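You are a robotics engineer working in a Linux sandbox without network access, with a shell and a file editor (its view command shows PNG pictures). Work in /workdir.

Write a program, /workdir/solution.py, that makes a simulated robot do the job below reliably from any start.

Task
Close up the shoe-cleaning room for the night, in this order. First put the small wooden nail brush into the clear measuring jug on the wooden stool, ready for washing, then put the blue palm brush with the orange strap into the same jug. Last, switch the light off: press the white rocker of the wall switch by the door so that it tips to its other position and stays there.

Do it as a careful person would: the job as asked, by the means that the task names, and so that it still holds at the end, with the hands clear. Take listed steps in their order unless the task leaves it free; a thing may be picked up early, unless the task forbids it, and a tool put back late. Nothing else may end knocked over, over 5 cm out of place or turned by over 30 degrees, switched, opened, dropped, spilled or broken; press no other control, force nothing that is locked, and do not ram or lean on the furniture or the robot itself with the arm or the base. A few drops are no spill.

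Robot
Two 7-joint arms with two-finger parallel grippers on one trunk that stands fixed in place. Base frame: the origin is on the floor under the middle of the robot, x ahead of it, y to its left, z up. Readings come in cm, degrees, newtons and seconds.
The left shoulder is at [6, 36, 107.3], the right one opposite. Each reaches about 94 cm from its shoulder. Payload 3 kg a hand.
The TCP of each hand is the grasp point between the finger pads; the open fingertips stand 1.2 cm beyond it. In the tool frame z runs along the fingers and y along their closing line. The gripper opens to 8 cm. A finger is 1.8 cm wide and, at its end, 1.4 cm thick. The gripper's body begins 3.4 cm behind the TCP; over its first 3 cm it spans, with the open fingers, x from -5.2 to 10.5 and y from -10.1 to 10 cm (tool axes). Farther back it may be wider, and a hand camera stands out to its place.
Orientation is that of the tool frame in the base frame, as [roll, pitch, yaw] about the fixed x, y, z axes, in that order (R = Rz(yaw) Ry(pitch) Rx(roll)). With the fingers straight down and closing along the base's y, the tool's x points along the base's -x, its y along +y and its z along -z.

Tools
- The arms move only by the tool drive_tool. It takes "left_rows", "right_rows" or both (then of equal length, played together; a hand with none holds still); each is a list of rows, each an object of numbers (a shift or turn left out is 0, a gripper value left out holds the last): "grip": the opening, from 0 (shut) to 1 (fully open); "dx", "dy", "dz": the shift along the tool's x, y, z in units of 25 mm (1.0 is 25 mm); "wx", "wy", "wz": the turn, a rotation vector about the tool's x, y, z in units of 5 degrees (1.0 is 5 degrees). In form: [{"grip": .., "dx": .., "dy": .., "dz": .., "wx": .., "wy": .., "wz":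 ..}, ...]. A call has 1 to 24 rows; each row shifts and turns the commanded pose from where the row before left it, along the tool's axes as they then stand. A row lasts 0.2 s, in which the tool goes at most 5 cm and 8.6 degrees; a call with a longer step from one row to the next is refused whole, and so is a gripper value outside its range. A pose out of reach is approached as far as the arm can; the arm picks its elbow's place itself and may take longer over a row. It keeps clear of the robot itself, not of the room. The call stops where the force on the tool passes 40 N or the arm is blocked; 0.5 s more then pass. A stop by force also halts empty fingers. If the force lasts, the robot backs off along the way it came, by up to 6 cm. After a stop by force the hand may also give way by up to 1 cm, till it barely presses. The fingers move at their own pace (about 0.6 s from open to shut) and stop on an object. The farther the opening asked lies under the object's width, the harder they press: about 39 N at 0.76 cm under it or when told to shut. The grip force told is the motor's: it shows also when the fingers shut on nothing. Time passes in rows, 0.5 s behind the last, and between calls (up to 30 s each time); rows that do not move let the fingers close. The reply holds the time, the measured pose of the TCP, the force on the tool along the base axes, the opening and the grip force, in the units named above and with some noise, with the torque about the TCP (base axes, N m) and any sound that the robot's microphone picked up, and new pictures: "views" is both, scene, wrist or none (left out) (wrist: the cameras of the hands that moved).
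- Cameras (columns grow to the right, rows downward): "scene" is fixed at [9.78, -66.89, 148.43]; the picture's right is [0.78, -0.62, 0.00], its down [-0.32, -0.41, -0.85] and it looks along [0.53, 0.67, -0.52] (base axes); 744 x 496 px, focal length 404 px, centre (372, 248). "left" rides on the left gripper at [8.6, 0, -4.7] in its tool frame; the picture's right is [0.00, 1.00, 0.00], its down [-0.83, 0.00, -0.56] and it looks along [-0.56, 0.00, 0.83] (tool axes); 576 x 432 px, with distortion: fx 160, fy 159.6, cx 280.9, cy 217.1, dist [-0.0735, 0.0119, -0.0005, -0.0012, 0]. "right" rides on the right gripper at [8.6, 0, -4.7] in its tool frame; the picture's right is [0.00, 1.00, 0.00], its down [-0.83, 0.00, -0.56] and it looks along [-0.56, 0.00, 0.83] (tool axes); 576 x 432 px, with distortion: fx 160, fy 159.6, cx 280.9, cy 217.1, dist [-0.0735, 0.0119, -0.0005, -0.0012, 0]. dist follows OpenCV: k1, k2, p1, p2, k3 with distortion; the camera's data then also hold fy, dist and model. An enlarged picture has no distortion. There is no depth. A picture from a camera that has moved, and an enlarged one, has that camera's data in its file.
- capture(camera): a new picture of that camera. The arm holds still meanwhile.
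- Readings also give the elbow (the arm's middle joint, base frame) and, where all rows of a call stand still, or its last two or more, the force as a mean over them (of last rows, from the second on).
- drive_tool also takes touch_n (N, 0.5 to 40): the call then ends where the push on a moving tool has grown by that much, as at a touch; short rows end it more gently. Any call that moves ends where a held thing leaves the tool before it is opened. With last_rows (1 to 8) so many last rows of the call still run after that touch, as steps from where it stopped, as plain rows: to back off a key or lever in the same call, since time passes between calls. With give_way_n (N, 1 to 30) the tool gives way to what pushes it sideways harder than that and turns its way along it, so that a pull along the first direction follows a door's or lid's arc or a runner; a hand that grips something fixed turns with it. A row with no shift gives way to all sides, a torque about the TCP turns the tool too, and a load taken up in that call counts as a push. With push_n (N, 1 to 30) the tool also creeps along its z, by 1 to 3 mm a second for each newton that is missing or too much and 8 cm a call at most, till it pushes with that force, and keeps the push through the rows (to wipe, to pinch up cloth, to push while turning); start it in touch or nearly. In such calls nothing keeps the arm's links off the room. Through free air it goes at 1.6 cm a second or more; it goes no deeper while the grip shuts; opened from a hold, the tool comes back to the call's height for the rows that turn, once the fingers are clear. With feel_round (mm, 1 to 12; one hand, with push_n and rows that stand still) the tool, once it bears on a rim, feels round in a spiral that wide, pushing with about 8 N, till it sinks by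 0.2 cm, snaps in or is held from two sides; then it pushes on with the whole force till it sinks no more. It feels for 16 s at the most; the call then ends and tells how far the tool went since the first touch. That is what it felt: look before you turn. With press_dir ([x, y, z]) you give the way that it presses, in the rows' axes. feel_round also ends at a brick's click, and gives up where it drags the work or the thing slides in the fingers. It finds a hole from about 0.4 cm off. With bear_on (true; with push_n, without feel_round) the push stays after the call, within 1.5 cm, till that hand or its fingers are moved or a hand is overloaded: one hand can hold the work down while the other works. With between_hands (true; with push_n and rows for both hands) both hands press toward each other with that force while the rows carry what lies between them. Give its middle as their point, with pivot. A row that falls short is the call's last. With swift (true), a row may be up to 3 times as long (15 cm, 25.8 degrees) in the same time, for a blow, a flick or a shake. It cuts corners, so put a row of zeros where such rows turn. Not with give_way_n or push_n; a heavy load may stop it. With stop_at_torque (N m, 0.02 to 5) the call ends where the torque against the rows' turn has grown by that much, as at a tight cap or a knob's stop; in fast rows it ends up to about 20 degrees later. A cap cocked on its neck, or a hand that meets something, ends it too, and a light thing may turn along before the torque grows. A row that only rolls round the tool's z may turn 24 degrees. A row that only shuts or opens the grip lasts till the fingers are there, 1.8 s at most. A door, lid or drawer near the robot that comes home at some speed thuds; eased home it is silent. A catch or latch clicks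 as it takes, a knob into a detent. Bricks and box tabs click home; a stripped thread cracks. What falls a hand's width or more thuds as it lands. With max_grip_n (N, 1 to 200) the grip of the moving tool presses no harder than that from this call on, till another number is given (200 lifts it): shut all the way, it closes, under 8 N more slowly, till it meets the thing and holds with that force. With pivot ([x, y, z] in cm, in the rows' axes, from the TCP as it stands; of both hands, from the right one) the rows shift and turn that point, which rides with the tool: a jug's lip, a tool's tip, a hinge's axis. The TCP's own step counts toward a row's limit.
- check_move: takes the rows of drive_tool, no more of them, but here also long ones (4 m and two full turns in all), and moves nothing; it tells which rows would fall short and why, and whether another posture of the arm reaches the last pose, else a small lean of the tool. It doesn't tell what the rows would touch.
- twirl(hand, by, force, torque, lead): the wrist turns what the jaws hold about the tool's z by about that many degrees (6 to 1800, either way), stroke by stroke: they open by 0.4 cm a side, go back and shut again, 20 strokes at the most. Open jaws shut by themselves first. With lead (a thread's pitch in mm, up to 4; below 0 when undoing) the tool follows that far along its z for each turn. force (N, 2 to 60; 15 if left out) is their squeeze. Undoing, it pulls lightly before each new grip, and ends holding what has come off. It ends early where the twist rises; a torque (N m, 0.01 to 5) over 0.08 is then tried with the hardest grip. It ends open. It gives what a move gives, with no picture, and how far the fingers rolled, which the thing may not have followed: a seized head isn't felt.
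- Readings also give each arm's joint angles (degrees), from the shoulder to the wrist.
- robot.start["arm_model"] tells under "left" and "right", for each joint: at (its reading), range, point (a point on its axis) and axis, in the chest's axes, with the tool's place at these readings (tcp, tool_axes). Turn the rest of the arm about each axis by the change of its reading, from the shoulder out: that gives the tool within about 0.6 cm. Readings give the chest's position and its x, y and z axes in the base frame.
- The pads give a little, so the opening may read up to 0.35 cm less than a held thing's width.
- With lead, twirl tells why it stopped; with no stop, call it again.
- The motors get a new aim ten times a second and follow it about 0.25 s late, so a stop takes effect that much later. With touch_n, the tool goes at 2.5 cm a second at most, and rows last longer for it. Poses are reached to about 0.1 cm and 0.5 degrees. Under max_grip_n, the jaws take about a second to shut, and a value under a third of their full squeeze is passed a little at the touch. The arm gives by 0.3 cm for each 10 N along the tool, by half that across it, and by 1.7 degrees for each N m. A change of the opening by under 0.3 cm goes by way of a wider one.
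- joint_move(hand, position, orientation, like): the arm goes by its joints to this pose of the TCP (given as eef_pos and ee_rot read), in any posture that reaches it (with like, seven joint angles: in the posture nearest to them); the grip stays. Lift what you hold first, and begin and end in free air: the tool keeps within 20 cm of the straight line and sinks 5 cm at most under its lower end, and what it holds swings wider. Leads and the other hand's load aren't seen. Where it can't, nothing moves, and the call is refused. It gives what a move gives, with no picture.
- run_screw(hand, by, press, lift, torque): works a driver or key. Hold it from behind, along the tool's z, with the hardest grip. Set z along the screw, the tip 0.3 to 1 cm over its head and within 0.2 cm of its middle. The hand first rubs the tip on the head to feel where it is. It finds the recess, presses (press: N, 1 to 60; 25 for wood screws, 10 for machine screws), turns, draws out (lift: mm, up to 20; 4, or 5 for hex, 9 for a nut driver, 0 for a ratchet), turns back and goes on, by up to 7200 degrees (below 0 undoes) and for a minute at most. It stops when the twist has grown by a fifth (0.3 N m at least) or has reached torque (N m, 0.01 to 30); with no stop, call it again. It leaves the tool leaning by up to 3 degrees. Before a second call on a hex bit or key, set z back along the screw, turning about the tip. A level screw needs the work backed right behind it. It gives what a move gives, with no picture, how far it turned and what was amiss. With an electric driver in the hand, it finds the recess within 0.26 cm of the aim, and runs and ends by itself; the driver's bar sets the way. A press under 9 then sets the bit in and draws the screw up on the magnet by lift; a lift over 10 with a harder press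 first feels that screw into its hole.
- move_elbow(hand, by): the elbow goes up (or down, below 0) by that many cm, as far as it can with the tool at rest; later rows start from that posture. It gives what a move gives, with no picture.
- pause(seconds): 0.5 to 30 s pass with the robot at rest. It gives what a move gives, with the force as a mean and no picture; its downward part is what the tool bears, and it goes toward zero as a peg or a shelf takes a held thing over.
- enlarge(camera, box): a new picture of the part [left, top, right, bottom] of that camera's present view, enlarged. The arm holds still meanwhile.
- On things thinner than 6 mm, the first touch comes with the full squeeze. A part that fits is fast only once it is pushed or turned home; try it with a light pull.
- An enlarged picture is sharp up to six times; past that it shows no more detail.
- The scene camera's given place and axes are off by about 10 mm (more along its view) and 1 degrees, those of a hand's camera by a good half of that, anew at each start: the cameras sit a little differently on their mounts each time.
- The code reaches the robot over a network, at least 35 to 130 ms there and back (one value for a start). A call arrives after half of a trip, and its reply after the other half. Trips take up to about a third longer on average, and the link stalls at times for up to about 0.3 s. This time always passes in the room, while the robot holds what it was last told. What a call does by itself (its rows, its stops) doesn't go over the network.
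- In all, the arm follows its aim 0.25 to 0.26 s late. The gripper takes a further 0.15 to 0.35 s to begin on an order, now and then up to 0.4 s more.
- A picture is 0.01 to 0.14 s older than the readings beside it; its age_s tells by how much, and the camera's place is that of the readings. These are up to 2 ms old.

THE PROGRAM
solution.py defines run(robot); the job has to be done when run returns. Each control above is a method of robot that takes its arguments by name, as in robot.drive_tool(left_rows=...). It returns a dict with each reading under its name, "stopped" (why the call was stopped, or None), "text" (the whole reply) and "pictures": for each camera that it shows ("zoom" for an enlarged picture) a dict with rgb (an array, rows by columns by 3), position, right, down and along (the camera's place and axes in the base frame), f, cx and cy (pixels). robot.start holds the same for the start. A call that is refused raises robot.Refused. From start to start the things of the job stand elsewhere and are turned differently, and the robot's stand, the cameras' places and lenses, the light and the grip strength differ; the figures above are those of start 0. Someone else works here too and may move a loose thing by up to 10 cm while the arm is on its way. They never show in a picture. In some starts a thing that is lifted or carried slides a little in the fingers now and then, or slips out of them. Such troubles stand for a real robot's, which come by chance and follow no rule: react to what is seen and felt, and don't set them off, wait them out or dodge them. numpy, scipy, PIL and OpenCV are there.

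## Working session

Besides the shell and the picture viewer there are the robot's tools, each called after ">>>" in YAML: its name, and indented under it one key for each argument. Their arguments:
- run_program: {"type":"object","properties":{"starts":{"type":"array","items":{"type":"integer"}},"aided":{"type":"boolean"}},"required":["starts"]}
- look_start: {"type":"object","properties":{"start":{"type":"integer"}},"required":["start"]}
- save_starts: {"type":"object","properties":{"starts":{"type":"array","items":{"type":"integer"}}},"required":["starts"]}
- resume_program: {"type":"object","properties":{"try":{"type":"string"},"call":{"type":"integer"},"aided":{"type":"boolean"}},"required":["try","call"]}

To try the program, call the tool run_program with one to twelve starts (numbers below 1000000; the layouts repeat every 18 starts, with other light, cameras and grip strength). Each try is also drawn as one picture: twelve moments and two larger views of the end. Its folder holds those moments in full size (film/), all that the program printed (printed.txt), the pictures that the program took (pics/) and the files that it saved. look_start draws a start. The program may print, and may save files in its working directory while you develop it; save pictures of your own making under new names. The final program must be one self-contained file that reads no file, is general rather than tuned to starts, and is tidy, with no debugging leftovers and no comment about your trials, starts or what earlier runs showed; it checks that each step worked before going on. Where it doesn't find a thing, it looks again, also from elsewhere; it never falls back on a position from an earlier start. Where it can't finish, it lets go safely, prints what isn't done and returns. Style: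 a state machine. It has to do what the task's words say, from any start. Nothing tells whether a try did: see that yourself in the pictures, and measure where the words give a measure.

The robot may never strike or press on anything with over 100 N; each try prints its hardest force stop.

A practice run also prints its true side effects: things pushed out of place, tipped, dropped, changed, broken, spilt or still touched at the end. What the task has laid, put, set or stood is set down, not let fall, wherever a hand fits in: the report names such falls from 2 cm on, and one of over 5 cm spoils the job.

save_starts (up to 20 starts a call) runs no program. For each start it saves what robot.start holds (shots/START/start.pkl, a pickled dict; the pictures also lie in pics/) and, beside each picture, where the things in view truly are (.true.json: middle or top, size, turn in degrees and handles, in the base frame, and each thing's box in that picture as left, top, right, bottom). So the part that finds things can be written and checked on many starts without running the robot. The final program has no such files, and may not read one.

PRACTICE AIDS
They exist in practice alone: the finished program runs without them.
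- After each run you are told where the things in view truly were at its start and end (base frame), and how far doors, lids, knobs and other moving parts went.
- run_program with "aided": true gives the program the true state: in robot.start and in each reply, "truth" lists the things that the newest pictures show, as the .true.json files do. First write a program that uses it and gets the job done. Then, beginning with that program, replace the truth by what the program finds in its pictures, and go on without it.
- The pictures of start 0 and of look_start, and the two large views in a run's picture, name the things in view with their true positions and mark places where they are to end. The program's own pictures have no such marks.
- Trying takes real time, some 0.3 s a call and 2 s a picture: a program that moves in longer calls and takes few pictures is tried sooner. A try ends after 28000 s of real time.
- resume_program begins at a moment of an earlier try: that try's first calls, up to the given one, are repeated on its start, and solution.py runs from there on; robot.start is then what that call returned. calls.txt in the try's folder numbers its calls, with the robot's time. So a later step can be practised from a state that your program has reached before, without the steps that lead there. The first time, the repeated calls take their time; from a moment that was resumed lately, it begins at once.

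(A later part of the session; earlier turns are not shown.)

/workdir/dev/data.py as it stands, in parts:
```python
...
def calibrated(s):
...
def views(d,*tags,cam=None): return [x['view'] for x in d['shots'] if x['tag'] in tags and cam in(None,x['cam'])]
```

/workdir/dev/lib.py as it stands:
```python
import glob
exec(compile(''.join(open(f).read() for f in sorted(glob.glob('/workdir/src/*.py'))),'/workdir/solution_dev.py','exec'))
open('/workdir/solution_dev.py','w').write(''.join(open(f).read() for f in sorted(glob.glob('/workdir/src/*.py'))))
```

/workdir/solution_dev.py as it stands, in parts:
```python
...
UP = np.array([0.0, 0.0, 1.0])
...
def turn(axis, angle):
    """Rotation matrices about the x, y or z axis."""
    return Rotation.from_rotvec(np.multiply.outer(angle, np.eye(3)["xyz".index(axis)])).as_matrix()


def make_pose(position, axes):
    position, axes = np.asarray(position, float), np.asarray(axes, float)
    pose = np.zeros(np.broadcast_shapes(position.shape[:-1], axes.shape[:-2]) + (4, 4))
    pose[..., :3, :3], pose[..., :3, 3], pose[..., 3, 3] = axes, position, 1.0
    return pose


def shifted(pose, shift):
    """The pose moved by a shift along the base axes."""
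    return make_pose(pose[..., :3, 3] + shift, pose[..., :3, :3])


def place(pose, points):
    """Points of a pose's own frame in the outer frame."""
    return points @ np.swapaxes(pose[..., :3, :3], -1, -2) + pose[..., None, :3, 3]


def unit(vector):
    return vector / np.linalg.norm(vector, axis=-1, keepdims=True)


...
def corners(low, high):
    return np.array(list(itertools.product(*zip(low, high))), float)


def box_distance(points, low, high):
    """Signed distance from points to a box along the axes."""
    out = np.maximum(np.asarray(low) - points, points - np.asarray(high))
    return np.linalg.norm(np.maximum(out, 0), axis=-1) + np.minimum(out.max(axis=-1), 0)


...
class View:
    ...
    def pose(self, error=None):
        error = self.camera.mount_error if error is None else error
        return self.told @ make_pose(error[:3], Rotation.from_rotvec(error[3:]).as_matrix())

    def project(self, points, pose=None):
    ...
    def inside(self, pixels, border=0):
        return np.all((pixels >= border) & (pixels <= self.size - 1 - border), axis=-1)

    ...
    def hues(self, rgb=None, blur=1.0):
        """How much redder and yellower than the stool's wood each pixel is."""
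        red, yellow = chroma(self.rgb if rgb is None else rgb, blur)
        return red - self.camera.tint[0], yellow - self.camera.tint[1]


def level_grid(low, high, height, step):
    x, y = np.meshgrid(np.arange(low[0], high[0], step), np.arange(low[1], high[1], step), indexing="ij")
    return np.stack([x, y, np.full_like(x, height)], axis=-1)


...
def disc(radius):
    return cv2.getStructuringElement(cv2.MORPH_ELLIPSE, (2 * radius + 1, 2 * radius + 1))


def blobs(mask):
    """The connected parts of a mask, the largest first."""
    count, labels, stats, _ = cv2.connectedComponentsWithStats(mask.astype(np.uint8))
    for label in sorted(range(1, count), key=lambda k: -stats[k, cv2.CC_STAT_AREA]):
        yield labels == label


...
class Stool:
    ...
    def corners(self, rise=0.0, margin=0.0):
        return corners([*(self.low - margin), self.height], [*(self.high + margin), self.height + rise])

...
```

View /workdir/pics/m.png

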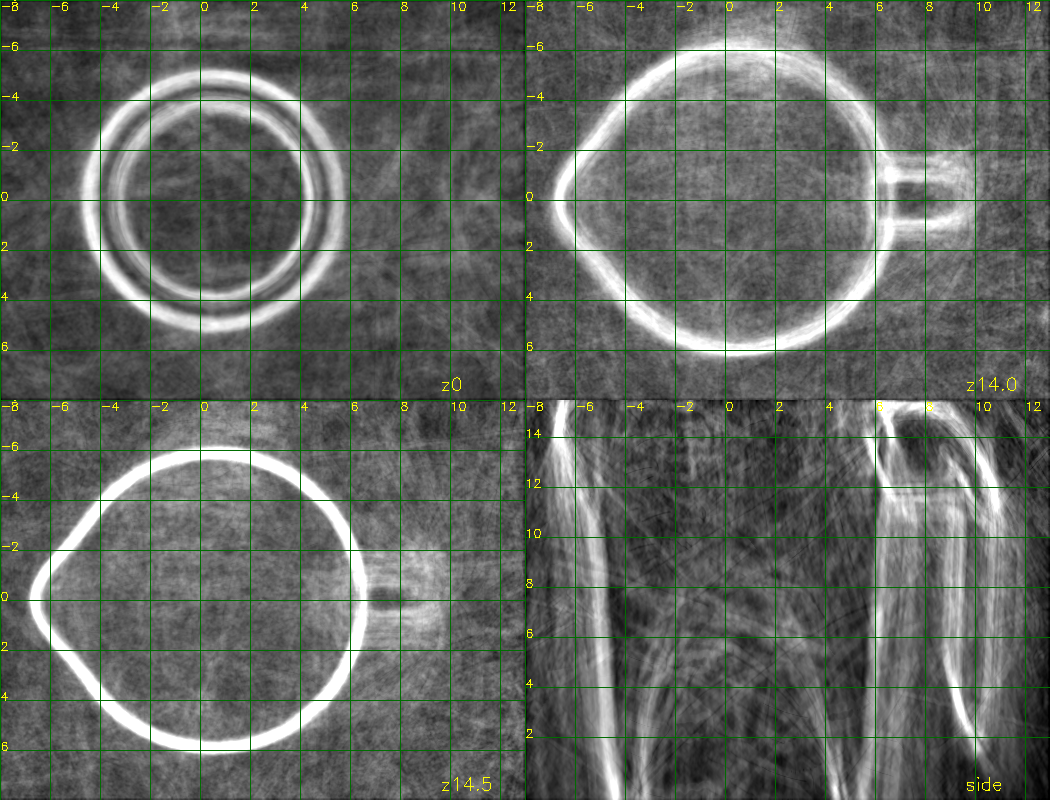

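```bash
cd /workdir; cat > src/30_jug.py <<'E'
# ---------------------------------------------------------------- the jug
# Its frame stands under the middle of its base, with x toward the handle.

JUG_HEIGHT, JUG_FOOT, JUG_RIM, JUG_SPOUT, JUG_WALL = 14.5, 5.0, 6.0, 1.15, 0.3
HANDLE_LINE = np.array([[6.0, 13.0], [8.4, 13.0], [9.3, 12.5], [9.55, 11.3], [9.55, 3.0]])
HANDLE_HALF_WIDTH, HANDLE_HALF_THICKNESS = 1.05, 0.55


def jug_radius(height, bearing=None):
    """The outer radius at a height; with a bearing from the handle, the spout counts too."""
    radius = JUG_FOOT + (JUG_RIM - JUG_FOOT) * np.clip(height / JUG_HEIGHT, 0, 1)
    if bearing is None:
        return radius
    off_spout = np.abs(bearing % (2 * np.pi) - np.pi)
    return radius + JUG_SPOUT * np.exp(-(off_spout / 0.3) ** 2) * np.clip((height - 11.0) / 3.5, 0, 1)


def jug_ring(height, count, radius=None):
    bearing = np.linspace(0, 2 * np.pi, count, endpoint=False)
    radius = jug_radius(height, bearing) if radius is None else radius
    return np.stack([radius * np.cos(bearing), radius * np.sin(bearing), np.full(count, height)], axis=1)


def handle_points():
    steps = [np.linspace(a, b, int(np.linalg.norm(b - a) / 0.6) + 1, endpoint=False)
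             for a, b in zip(HANDLE_LINE, HANDLE_LINE[1:])]
    return np.insert(np.concatenate(steps), 1, 0.0, axis=1)


def jug_poses(places, stool):
    """Poses from rows of x, y and the handle's bearing."""
    places = np.asarray(places, float)
    position = np.concatenate([places[..., :2], np.full_like(places[..., :1], stool.height)], axis=-1)
    return make_pose(position, turn("z", places[..., 2]))


def jug_distance(points, jug, hollow=False):
    """Signed distance from points to the jug with its handle, taken as solid or as hollow."""
    x, y, z = np.moveaxis((points - jug[:3, 3]) @ jug[:3, :3], -1, 0)
    reach = np.hypot(x, y)
    side = reach - jug_radius(z, np.arctan2(y, x))
    if hollow:
        side = np.maximum(side, jug_radius(z) - JUG_WALL - reach)
    over = z - JUG_HEIGHT
    body = np.hypot(np.maximum(side, 0), np.maximum(over, 0)) + np.minimum(np.maximum(side, over), 0)
    handle = box_distance(np.stack([x, y, z], axis=-1), (6.0, -1.1, 2.3), (10.2, 1.1, 13.7))
    return np.minimum(body, handle)


class JugEvidence:
    """What one view tells of the jug, whose clear plastic dulls the red of the stool behind it."""

    def __init__(self, view, stool):
        self.view = view
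        self.eye = view.pose()[:3, 3]
        self.stool = stool
        red, yellow = view.hues(blur=1.5)
        top = np.zeros(red.shape, np.uint8)
        outline = view.project(level_grid(stool.low + 1.2, stool.high - 0.5, stool.height, 1.0)).reshape(-1, 2)
        cv2.fillConvexPoly(top, cv2.convexHull(np.clip(outline, -5000, 5000).astype(np.int32)), 1)
        self.on_top = top > 0
        dulled = (red < -0.045) & (red > -0.18) & (yellow < 0.02)
        plain = (red > -0.025) & (np.abs(yellow) < 0.08)
        self.haze = (self.on_top * (dulled - 1.5 * plain)).astype(np.float32)

    def read(self, image, pixels):
        flat = pixels.reshape(len(pixels), -1, 2).astype(np.float32)
        return cv2.remap(image, flat[..., 0], flat[..., 1], cv2.INTER_LINEAR)

    def haze_score(self, poses, points):
        return self.read(self.haze, self.view.project(place(poses, points))).mean(axis=1)

    def slopes(self, jug, blur):
        """The picture's gradient, of redness over the stool and of brightness elsewhere."""
        depth = (jug[:3, 3] + 7 * UP - self.eye) @ self.view.pose()[:3, 2]
        sigma = float(np.clip(blur * self.view.focal[0] / max(depth, 5.0), 1.0, 12.0))
        red = np.clip(self.view.hues(blur=0.7)[0], -0.19, 0.02)
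        light = np.log(self.view.rgb[..., 1].astype(np.float32) + 4.0)
        layers = [cv2.GaussianBlur(image, (0, 0), sigma) * sigma * gain for image, gain in ((red, 60), (light, 30))]
        return np.stack([np.where(self.on_top, *(np.gradient(layer, axis=axis) for layer in layers))
                         for axis in (1, 0)], axis=-1).astype(np.float32)

    def edge_score(self, slopes, poses):
        """How well the outlines of the jug at these nearby poses lie on edges of the picture."""
        middle = poses[len(poses) // 2]
        eye = (self.eye - middle[:3, 3]) @ middle[:3, :3]
        lines = [jug_ring(JUG_HEIGHT, 72), jug_ring(0.2, 30), jug_ring(0.3, 20, 3.8)]
        lines = [np.vstack([line, line[:1]]) for line in lines]
        slant = (JUG_FOOT + (JUG_RIM - JUG_FOOT) * eye[2] / JUG_HEIGHT) / np.hypot(*eye[:2])
        if slant < 1:
            heights = np.linspace(0.5, 11.0, 13)
            for side in (-1, 1):
                bearing = np.arctan2(eye[1], eye[0]) + side * np.arccos(slant)
                lines.append(np.column_stack([np.outer(jug_radius(heights), [np.cos(bearing), np.sin(bearing)]),
                                              heights]))
        handle = handle_points()
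        across = unit(np.cross(np.gradient(handle, axis=0), handle - eye))
        size = np.array([HANDLE_HALF_THICKNESS, HANDLE_HALF_WIDTH, HANDLE_HALF_THICKNESS])
        lines += [handle + side * size * unit(size * across) for side in (-1, 1)]
        starts = self.view.project(place(poses, np.vstack([line[:-1] for line in lines])))
        ends = self.view.project(place(poses, np.vstack([line[1:] for line in lines])))
        along = unit(ends - starts + 1e-9)
        slope = self.read(slopes, (starts + ends) / 2)
        crossing = np.abs(slope[..., 0] * along[..., 1] - slope[..., 1] * along[..., 0])
        running = np.abs(np.sum(slope * along, axis=-1))
        return (np.tanh(crossing) - np.tanh(running)).mean(axis=1)


def find_jug(views, stool):
    """The pose of the upright jug that fits the views best, and how well it fits each of them."""
    evidence = [JugEvidence(view, stool) for view in views]
    body = np.vstack([jug_ring(height, 12, jug_radius(height) - 0.6) for height in (0.3, 0.3, 4, 8, 11, 14)])
    places = level_grid(stool.low + 2, stool.high - 1, 0.0, 1.0).reshape(-1, 3)
    haze = sum(item.haze_score(jug_poses(places, stool), body) for item in evidence)
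    fits = []
    for _ in range(3):
        best = places[haze.argmax()]
        fits.append(fit_jug(evidence, stool, best))
        haze[np.linalg.norm(places - best, axis=1) < 4.0] = -np.inf
        if fits[-1][1].max() > 0.35:
            break
    return max(fits, key=lambda fit: fit[1].sum())


def fit_jug(evidence, stool, guess):
    """Close in on the jug's place and the handle's bearing from a rough place."""
    best = np.array(guess)
    stages = [(0.3, 2.0, 0.33, np.pi), (0.15, 0.6, 0.15, 0.25), (0.08, 0.2, 0.05, 0.06)]
    for blur, span, step, swing in stages:
        slopes = [item.slopes(jug_poses(best, stool), blur) for item in evidence]

        def scores(places):
            return np.array([item.edge_score(slope, jug_poses(places, stool))
                             for item, slope in zip(evidence, slopes)])

        shifts = np.arange(-span, span + step / 2, step)
        for _ in range(2):
            places = best + [(dx, dy, 0.0) for dx in shifts for dy in shifts]
            best = places[scores(places).sum(axis=0).argmax()]
            places = best + np.outer(np.linspace(-swing, swing, 61 if swing > 1 else 11), UP)
            score = np.array([scores(row[None]).sum() + 0.05 * sum(
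                item.haze_score(jug_poses(row[None], stool), handle_points())[0] for item in evidence)
                for row in places])
            best = places[score.argmax()]
    return jug_poses(best, stool), scores(best[None])[:, 0]


E
cat > dev/t_jug.py <<'E'
import sys,time; sys.path.insert(0,'dev')
from lib import *; from data import *
np.set_printoptions(precision=2,suppress=True,linewidth=220)
for s in range(18,36):
    d=calibrated(s); j=d['T']['measuring jug']; a=d['Jyaw']
    J=np.array(j['centre'][:2])-1.5*np.array([np.cos(a),np.sin(a)])
    out=[];t0=time.time()
    for V in (views(d,'stool0'),views(d,'stool1','stool2',cam='right'),views(d,'jug3')[:1],views(d,'jug3')[1:],views(d,'jugs')[:1],views(d,'stool3')[:1]):
        P,sc=find_jug(V,d['stool'])
        out.append('%5.2f %4.0f %.2f'%(np.linalg.norm(P[:2,3]-J),np.degrees((np.arctan2(P[1,0],P[0,0])-a+np.pi)%(2*np.pi)-np.pi),sc.max()))
    print(s,' | '.join(out),'%.1fs'%(time.time()-t0))
E
python3 dev/t_jug.py
```

```text
18  0.01    1 0.56 |  0.12    0 0.48 |  0.10    1 0.48 |  0.01    0 0.53 |  0.12    1 0.48 |  0.24    1 0.48 2.4s
19  0.06   -0 0.39 |  0.09   26 0.36 |  0.12   22 0.42 |  0.02   22 0.38 |  0.19  -14 0.32 |  0.26   35 0.35 2.4s
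20  0.13   -1 0.56 |  0.12   -0 0.51 |  0.05   -1 0.47 |  0.13    1 0.52 |  0.09   -1 0.41 |  0.34    5 0.34 3.1s
21  0.05    3 0.40 |  0.09    2 0.42 |  0.12    0 0.43 |  0.08    1 0.44 |  0.11    4 0.39 |  1.19   69 0.18 2.4s
22  0.03    0 0.56 |  0.11    1 0.46 |  0.01    0 0.41 |  0.09   -0 0.42 |  0.08    1 0.44 |  0.21 -149 0.31 2.4s
23  0.09   -1 0.56 |  0.09   -2 0.49 |  0.19   -2 0.44 |  0.13   -0 0.46 |  0.21   -2 0.41 |  0.38 -130 0.30 3.3s
24  0.18   -1 0.62 |  0.14    0 0.51 |  0.12    0 0.52 |  0.15   -1 0.51 |  0.21    0 0.42 |  0.03   78 0.17 2.2s
25  0.07   -0 0.46 |  0.33   -1 0.45 |  0.14   -1 0.50 |  0.08   -2 0.52 |  0.21 -136 0.39 |  0.38 -101 0.32 3.1s
26  0.05    0 0.58 |  0.08   -1 0.54 |  0.02   -1 0.52 |  0.05   -2 0.50 |  0.33    0 0.39 |  0.21  -83 0.26 2.5s
27  0.10    1 0.54 |  0.20    0 0.32 |  0.10   -1 0.42 |  0.10    0 0.41 |  0.17   68 0.31 | 26.60   41 0.01 4.9s
28  0.08   -1 0.57 |  0.15   -1 0.41 |  0.04   -1 0.46 |  0.05    0 0.46 |  0.02   -1 0.41 |  0.50  -32 0.30 2.6s
29  0.06    1 0.60 |  0.16    1 0.58 |  0.07   -0 0.54 |  0.11   -1 0.53 |  0.05    1 0.46 |  0.18 -116 0.18 2.1s
30  0.08   -0 0.53 |  0.20    0 0.50 |  0.15   -0 0.53 |  0.04   -0 0.55 |  0.13    0 0.47 |  0.24   77 0.15 2.4s
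31  0.23    0 0.54 |  0.19    0 0.52 |  0.18   -1 0.48 |  0.18    1 0.46 |  0.04    0 0.43 |  0.22 -174 0.29 2.3s
32  0.04    0 0.55 |  0.08    2 0.51 |  0.01   -1 0.46 |  0.06    0 0.50 |  0.16    0 0.43 | 29.21  -19 0.05 2.2s
33  0.09    1 0.55 |  0.17    2 0.38 |  0.02    0 0.45 |  0.05    1 0.39 |  0.16    2 0.49 | 28.96  111 0.03 3.3s
34  0.09    0 0.52 |  0.12    0 0.50 |  0.05    0 0.49 |  0.05    0 0.51 |  0.05    0 0.43 |  0.62    0 0.21 3.0s
35  0.06    0 0.55 |  0.10    1 0.48 |  0.08    0 0.50 |  0.12    0 0.50 |  0.18    2 0.40 |  0.23  103 0.28 3.0s
```

```bash
cd /workdir; cat > src/40_brush.py <<'E'
# ---------------------------------------------------------------- the brushes
# A brush's frame lies in the middle of its coloured back: x along it, z away from the bristles.

class Brush:
    """The make of a brush: a rounded back of one colour, with bristles under it."""

    def __init__(self, name, half, roundness, bristles, coloured):
        self.name = name
        self.half = np.array(half)
        self.roundness = roundness
        self.bristles = bristles
        self.coloured = coloured

    def support(self, directions):
        """How far the back reaches in these directions of its own frame."""
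        plan, side = self.roundness
        x, y, z = np.moveaxis(np.abs(directions) * self.half + 1e-9, -1, 0)
        return ((x ** plan + y ** plan) ** (side / plan) + z ** side) ** (1 / side)

    def mask(self, view):
        return self.coloured(*view.hues()).astype(np.uint8)


def beech_coloured(red, yellow):
    near_strap = cv2.dilate(((red > 0.3) | (red < -0.4)).astype(np.uint8), disc(3)) > 0
    wood = (yellow > 0.11) & (red > -0.13) & ~near_strap
    return cv2.morphologyEx(wood.astype(np.uint8), cv2.MORPH_OPEN, disc(2))


def blue_and_orange(red, yellow):
    blue = cv2.morphologyEx(((yellow < -0.38) & (red < -0.3)).astype(np.uint8), cv2.MORPH_OPEN, disc(1))
    return blue


NAIL_BRUSH = Brush("nail brush", (4.75, 1.8, 1.0), (1.2, 1.2), 1.4, beech_coloured)
PALM_BRUSH = Brush("palm brush", (4.1, 2.4, 0.9), (1.3, 1.6), 1.0, blue_and_orange)


def outline_planes(brush, view, centre):
    """Planes through the camera that touch the brush's outline near a point: normals and offsets."""
    pose = view.pose()
    depth = (centre - pose[:3, 3]) @ pose[:3, 2]
    if depth < 3.0:
        return np.zeros((0, 4))
    pixel, scale = view.project(centre), view.focal[0] / depth
    reach = view.project(centre + (brush.half[0] + 2.0) * unit(corners((-1, -1, -1), (1, 1, 1))))
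    radius = min(np.linalg.norm(reach - pixel, axis=1).max(), 1000.0)
    found = []
    for blob in blobs(brush.mask(view)):
        points = cv2.findNonZero(blob.astype(np.uint8))[:, 0]
        if len(points) < 0.4 * scale ** 2:
            break
        if np.linalg.norm(points - pixel, axis=1).min() < 2.5 * scale:
            found.append(points[np.linalg.norm(points - pixel, axis=1) < radius])
    if not found:
        return np.zeros((0, 4))
    hull = cv2.convexHull(np.vstack(found))[:, 0].astype(float)
    bearing = np.linspace(0, 2 * np.pi, 36, endpoint=False)
    outward = np.stack([np.cos(bearing), np.sin(bearing)], axis=1)
    touch = hull[(hull @ outward.T).argmax(axis=0)]
    normals = np.column_stack([outward * view.focal, -np.sum(outward * (touch - view.centre), axis=1) - 0.3])
    normals = unit(normals[view.inside(touch, 3)]) @ pose[:3, :3].T
    return np.column_stack([normals, normals @ pose[:3, 3]])


def overhang(brush, pose, planes):
    """How far a brush at this pose sticks out through each plane."""
    return planes[:, :3] @ pose[:3, 3] + brush.support(planes[:, :3] @ pose[:3, :3]) - planes[:, 3]


E
cat > dev/t_shape.py <<'E'
import sys,time; sys.path.insert(0,'dev')
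from lib import *; from data import *
np.set_printoptions(precision=2,suppress=True,linewidth=220)
D={NAIL_BRUSH:[],PALM_BRUSH:[]}
for s in range(18,36):
    d=calibrated(s)
    for b,n in ((NAIL_BRUSH,'nail brush'),(PALM_BRUSH,'blue palm brush')):
        t=d['T'][n]; P=make_pose([*t['centre'][:2],d['stool'].height],turn('z',np.radians(t['yaw'])))
        for v in views(d,'stool0','stool1','stool2','brush'):
            pl=outline_planes(b,v,P[:3,3]+2*UP)
            if len(pl): D[b].append((P,pl))
for b in D:
    def res(x):
        b.half=x[:3]; b.roundness=x[3:5]
        return np.concatenate([overhang(b,shifted(P,x[5]*UP),pl) for P,pl in D[b]])
    r=least_squares(res,[*b.half,*b.roundness,2.2],loss='cauchy',f_scale=.1)
    e=res(r.x); print(b.name,r.x,np.percentile(e,[1,5,25,50,75,95,99]),len(D[b]))
E
python3 dev/t_shape.py
```

```text
nail brush [4.92 2.14 1.42 1.39 1.33 2.45] [-2.22 -1.28 -0.19 -0.03  0.07  0.18  0.26] 145
palm brush [4.03 2.45 0.78 1.41 1.43 1.78] [-0.17 -0.13 -0.05  0.    0.06  0.17  0.31] 145
```

```bash
cd /workdir; cat > dev/t_nm.py <<'E'
import sys,time; sys.path.insert(0,'dev')
from lib import *; from data import *
rows=[]
for s in (18,23,27,31):
    d=calibrated(s); c=np.array(d['T']['nail brush']['centre']); row=[]
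    for v in (views(d,'stool0')[0],views(d,'stool1')[0],views(d,'brush')[0]):
        u=v.project(c); h=int(8*v.focal[0]/((c-v.pose()[:3,3])@v.pose()[:3,2])); r,y=v.hues()
        M=np.array([[220/(2*h),0,110-u[0]*110/h],[0,220/(2*h),110-u[1]*110/h]])
        col=lambda x:cv2.applyColorMap(np.clip((x+.2)/.6*255,0,255).astype(np.uint8),cv2.COLORMAP_TURBO)[...,::-1]
        row+=[cv2.warpAffine(i,M,(220,220)) for i in (v.rgb,col(r),col(y))]
    rows.append(np.hstack(row))
cv2.imwrite('pics/m.png',np.vstack(rows)[...,::-1])
E
python3 dev/t_nm.py
```

```text
(no output)
```

View /workdir/pics/m.png

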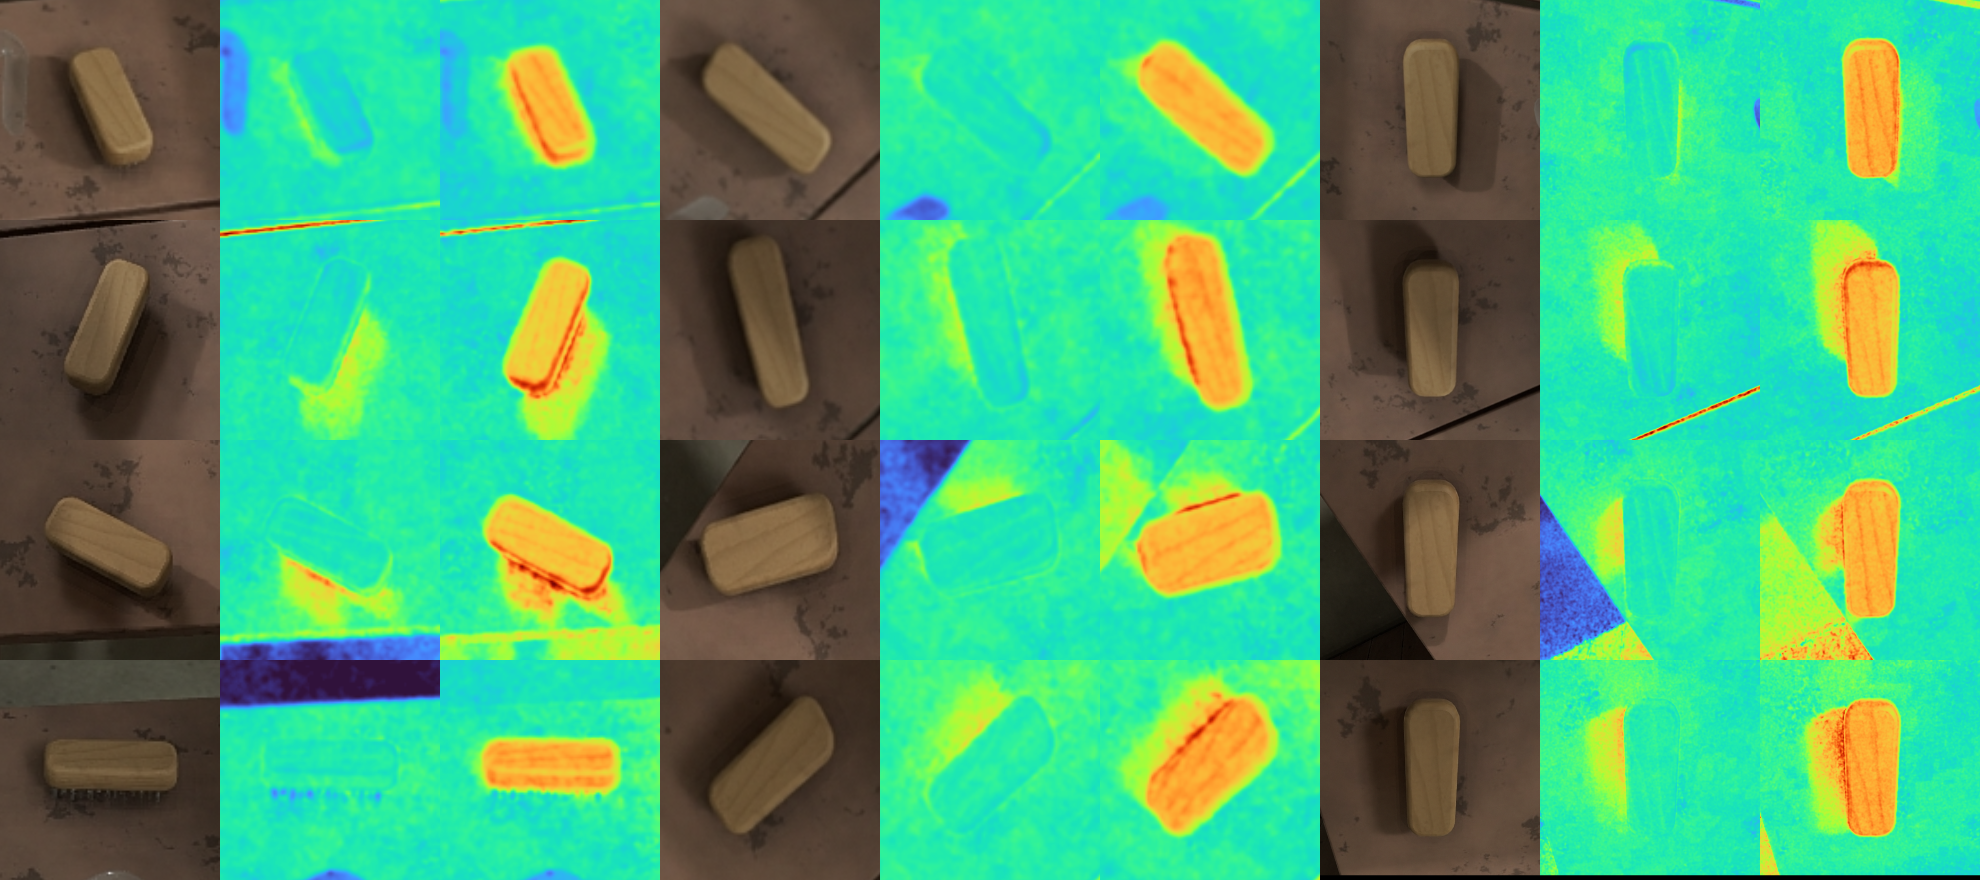

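```bash
cd /workdir && ls -la . src dev && cat src/00_head.py src/10_view.py
```

```text
.:
total 72
drwxr-xr-x  8 agent agent  4096 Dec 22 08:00 .
drwxr-xr-x 22 root  root   4096 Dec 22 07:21 ..
drwxr-xr-x  2 agent agent  4096 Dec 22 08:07 dev
-rw-r--r--  1 agent agent   431 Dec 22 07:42 mont.py
drwxr-xr-x  2 agent agent  4096 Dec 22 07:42 pics
drwxr-xr-x 25 agent agent  4096 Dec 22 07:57 runs
drwxr-xr-x 20 agent agent  4096 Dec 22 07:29 shots
-rw-r--r--  1 agent agent  5161 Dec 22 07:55 solution.py
-rw-r--r--  1 agent agent 22799 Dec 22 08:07 solution_dev.py
drwxr-xr-x  2 agent agent  4096 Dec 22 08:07 src
drwxr-xr-x  3 agent agent  4096 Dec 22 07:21 start0
-rw-r--r--  1 agent agent   648 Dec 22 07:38 tab.py

dev:
total 88
drwxr-xr-x 2 agent agent 4096 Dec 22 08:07 .
drwxr-xr-x 8 agent agent 4096 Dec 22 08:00 ..
-rw-r--r-- 1 agent agent 2590 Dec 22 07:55 base.py
-rw-r--r-- 1 agent agent 8824 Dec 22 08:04 cal.pkl
-rw-r--r-- 1 agent agent  827 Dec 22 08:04 data.py
-rw-r--r-- 1 agent agent 1348 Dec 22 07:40 e1.py
-rw-r--r-- 1 agent agent 1107 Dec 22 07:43 e2.py
-rw-r--r-- 1 agent agent 1122 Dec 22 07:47 e3.py
-rw-r--r-- 1 agent agent  826 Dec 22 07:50 e4.py
-rw-r--r-- 1 agent agent 2571 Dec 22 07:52 e5.py
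-rw-r--r-- 1 agent agent 1109 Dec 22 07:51 handview.py
-rw-r--r-- 1 agent agent  249 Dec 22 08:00 lib.py
-rw-r--r-- 1 agent agent 1421 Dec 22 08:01 t_cal.py
-rw-r--r-- 1 agent agent 1449 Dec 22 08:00 t_col.py
-rw-r--r-- 1 agent agent  567 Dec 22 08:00 t_col2.py
-rw-r--r-- 1 agent agent  703 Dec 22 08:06 t_jug.py
-rw-r--r-- 1 agent agent 2161 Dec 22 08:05 t_jugavg.py
-rw-r--r-- 1 agent agent  942 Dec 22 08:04 t_jugov.py
-rw-r--r-- 1 agent agent  711 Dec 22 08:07 t_nm.py
-rw-r--r-- 1 agent agent  859 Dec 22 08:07 t_shape.py

src:
total 36
drwxr-xr-x 2 agent agent 4096 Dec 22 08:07 .
drwxr-xr-x 8 agent agent 4096 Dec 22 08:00 ..
-rw-r--r-- 1 agent agent 2530 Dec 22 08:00 00_head.py
-rw-r--r-- 1 agent agent 3771 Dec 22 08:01 10_view.py
-rw-r--r-- 1 agent agent 5866 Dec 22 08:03 20_stool.py
-rw-r--r-- 1 agent agent 7576 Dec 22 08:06 30_jug.py
-rw-r--r-- 1 agent agent 3056 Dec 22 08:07 40_brush.py
"""Close up the shoe-cleaning room: both brushes into the jug, then the light off.

All lengths are in cm and all angles in radians unless a name says degrees.
Places are in the robot's base frame. A pose is a 4 x 4 matrix.
"""
import itertools

import cv2
import numpy as np
from scipy.optimize import least_squares, minimize
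from scipy.spatial.transform import Rotation

HANDS = ("left", "right")
UP = np.array([0.0, 0.0, 1.0])
FINGERS_DOWN = np.diag([-1.0, 1.0, -1.0])


class Trouble(Exception):
    """A step cannot be done as things stand."""


# ---------------------------------------------------------------- geometry

def turn(axis, angle):
    """Rotation matrices about the x, y or z axis."""
    return Rotation.from_rotvec(np.multiply.outer(angle, np.eye(3)["xyz".index(axis)])).as_matrix()


def make_pose(position, axes):
    position, axes = np.asarray(position, float), np.asarray(axes, float)
    pose = np.zeros(np.broadcast_shapes(position.shape[:-1], axes.shape[:-2]) + (4, 4))
    pose[..., :3, :3], pose[..., :3, 3], pose[..., 3, 3] = axes, position, 1.0
    return pose


def shifted(pose, shift):
    """The pose moved by a shift along the base axes."""
    return make_pose(pose[..., :3, 3] + shift, pose[..., :3, :3])


def place(pose, points):
    """Points of a pose's own frame in the outer frame."""
    return points @ np.swapaxes(pose[..., :3, :3], -1, -2) + pose[..., None, :3, 3]


def unit(vector):
    return vector / np.linalg.norm(vector, axis=-1, keepdims=True)


def gap(a, b):
    """Distance and angle between two poses."""
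    return (np.linalg.norm(a[:3, 3] - b[:3, 3]),
            Rotation.from_matrix(a[:3, :3].T @ b[:3, :3]).magnitude())


def between(a, b, step, degrees):
    """Evenly spaced poses after a, up to and including b."""
    distance, angle = gap(a, b)
    count = max(1, int(np.ceil(max(distance / step, np.degrees(angle) / degrees))))
    share = np.arange(1, count + 1)[:, None] / count
    spin = Rotation.from_matrix(a[:3, :3].T @ b[:3, :3]).as_rotvec()
    return make_pose(a[:3, 3] + share * (b[:3, 3] - a[:3, 3]),
                     a[:3, :3] @ Rotation.from_rotvec(share * spin).as_matrix())


def corners(low, high):
    return np.array(list(itertools.product(*zip(low, high))), float)


def box_distance(points, low, high):
    """Signed distance from points to a box along the axes."""
    out = np.maximum(np.asarray(low) - points, points - np.asarray(high))
    return np.linalg.norm(np.maximum(out, 0), axis=-1) + np.minimum(out.max(axis=-1), 0)


# ---------------------------------------------------------------- pictures

class Camera:
    """What has been measured about one camera."""

    def __init__(self):
        self.mount_error = np.zeros(6)  # shift and rotation vector, in the camera's axes
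        self.tint = np.zeros(2)  # the chroma in which it shows the stool's wood


class View:
    """A picture, with the measured errors of its camera taken out."""

    def __init__(self, camera, picture):
        self.camera = camera
        self.rgb = picture["rgb"]
        self.size = np.array(self.rgb.shape[1::-1])
        self.focal = np.array([picture["f"], picture.get("fy", picture["f"])])
        self.centre = np.array([picture["cx"], picture["cy"]]) - 0.5
        self.distortion = picture.get("dist")
        axes = np.stack([picture["right"], picture["down"], picture["along"]], axis=1)
        self.told = make_pose(picture["position"], Rotation.from_matrix(axes).as_matrix())

    def pose(self, error=None):
        error = self.camera.mount_error if error is None else error
        return self.told @ make_pose(error[:3], Rotation.from_rotvec(error[3:]).as_matrix())

    def project(self, points, pose=None):
        pose = self.pose() if pose is None else pose
        local = (points - pose[:3, 3]) @ pose[:3, :3]
        flat = local[..., :2] / np.maximum(local[..., 2:], 1e-3)
        if self.distortion is not None:
            k1, k2, p1, p2, k3 = self.distortion
            x, y = np.moveaxis(np.clip(flat, -3, 3), -1, 0)
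            r2 = x * x + y * y
            gain = 1 + r2 * (k1 + r2 * (k2 + r2 * k3))
            flat = np.stack([x * gain + 2 * p1 * x * y + p2 * (r2 + 2 * x * x),
                             y * gain + p1 * (r2 + 2 * y * y) + 2 * p2 * x * y], axis=-1)
        return flat * self.focal + self.centre

    def inside(self, pixels, border=0):
        return np.all((pixels >= border) & (pixels <= self.size - 1 - border), axis=-1)

    def on_plane(self, pixels, level, axis=2, error=None):
        """Where the rays of an enlarged picture meet the plane at that level of a base axis."""
        pose = self.pose(error)
        flat = (pixels - self.centre) / self.focal
        rays = np.concatenate([flat, np.ones_like(flat[..., :1])], axis=-1) @ pose[:3, :3].T
        return pose[:3, 3] + rays * ((level - pose[axis, 3]) / rays[..., axis:axis + 1])

    def sample(self, points):
        """The picture's colours at a two-dimensional array of points; black where it ends."""
        pixels = self.project(points).astype(np.float32)
        return cv2.remap(self.rgb, pixels[..., 0], pixels[..., 1], cv2.INTER_LINEAR)

    def hues(self, rgb=None, blur=1.0):
        """How much redder and yellower than the stool's wood each pixel is."""
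        red, yellow = chroma(self.rgb if rgb is None else rgb, blur)
        return red - self.camera.tint[0], yellow - self.camera.tint[1]


def level_grid(low, high, height, step):
    x, y = np.meshgrid(np.arange(low[0], high[0], step), np.arange(low[1], high[1], step), indexing="ij")
    return np.stack([x, y, np.full_like(x, height)], axis=-1)


def chroma(rgb, blur=1.0):
    """Red against green and green against blue, as log ratios that shade leaves nearly alone."""
    logs = np.log(cv2.GaussianBlur(rgb.astype(np.float32), (0, 0), blur) + 4.0)
    return logs[..., 0] - logs[..., 1], logs[..., 1] - logs[..., 2]


def disc(radius):
    return cv2.getStructuringElement(cv2.MORPH_ELLIPSE, (2 * radius + 1, 2 * radius + 1))


def blobs(mask):
    """The connected parts of a mask, the largest first."""
    count, labels, stats, _ = cv2.connectedComponentsWithStats(mask.astype(np.uint8))
    for label in sorted(range(1, count), key=lambda k: -stats[k, cv2.CC_STAT_AREA]):
        yield labels == label
```

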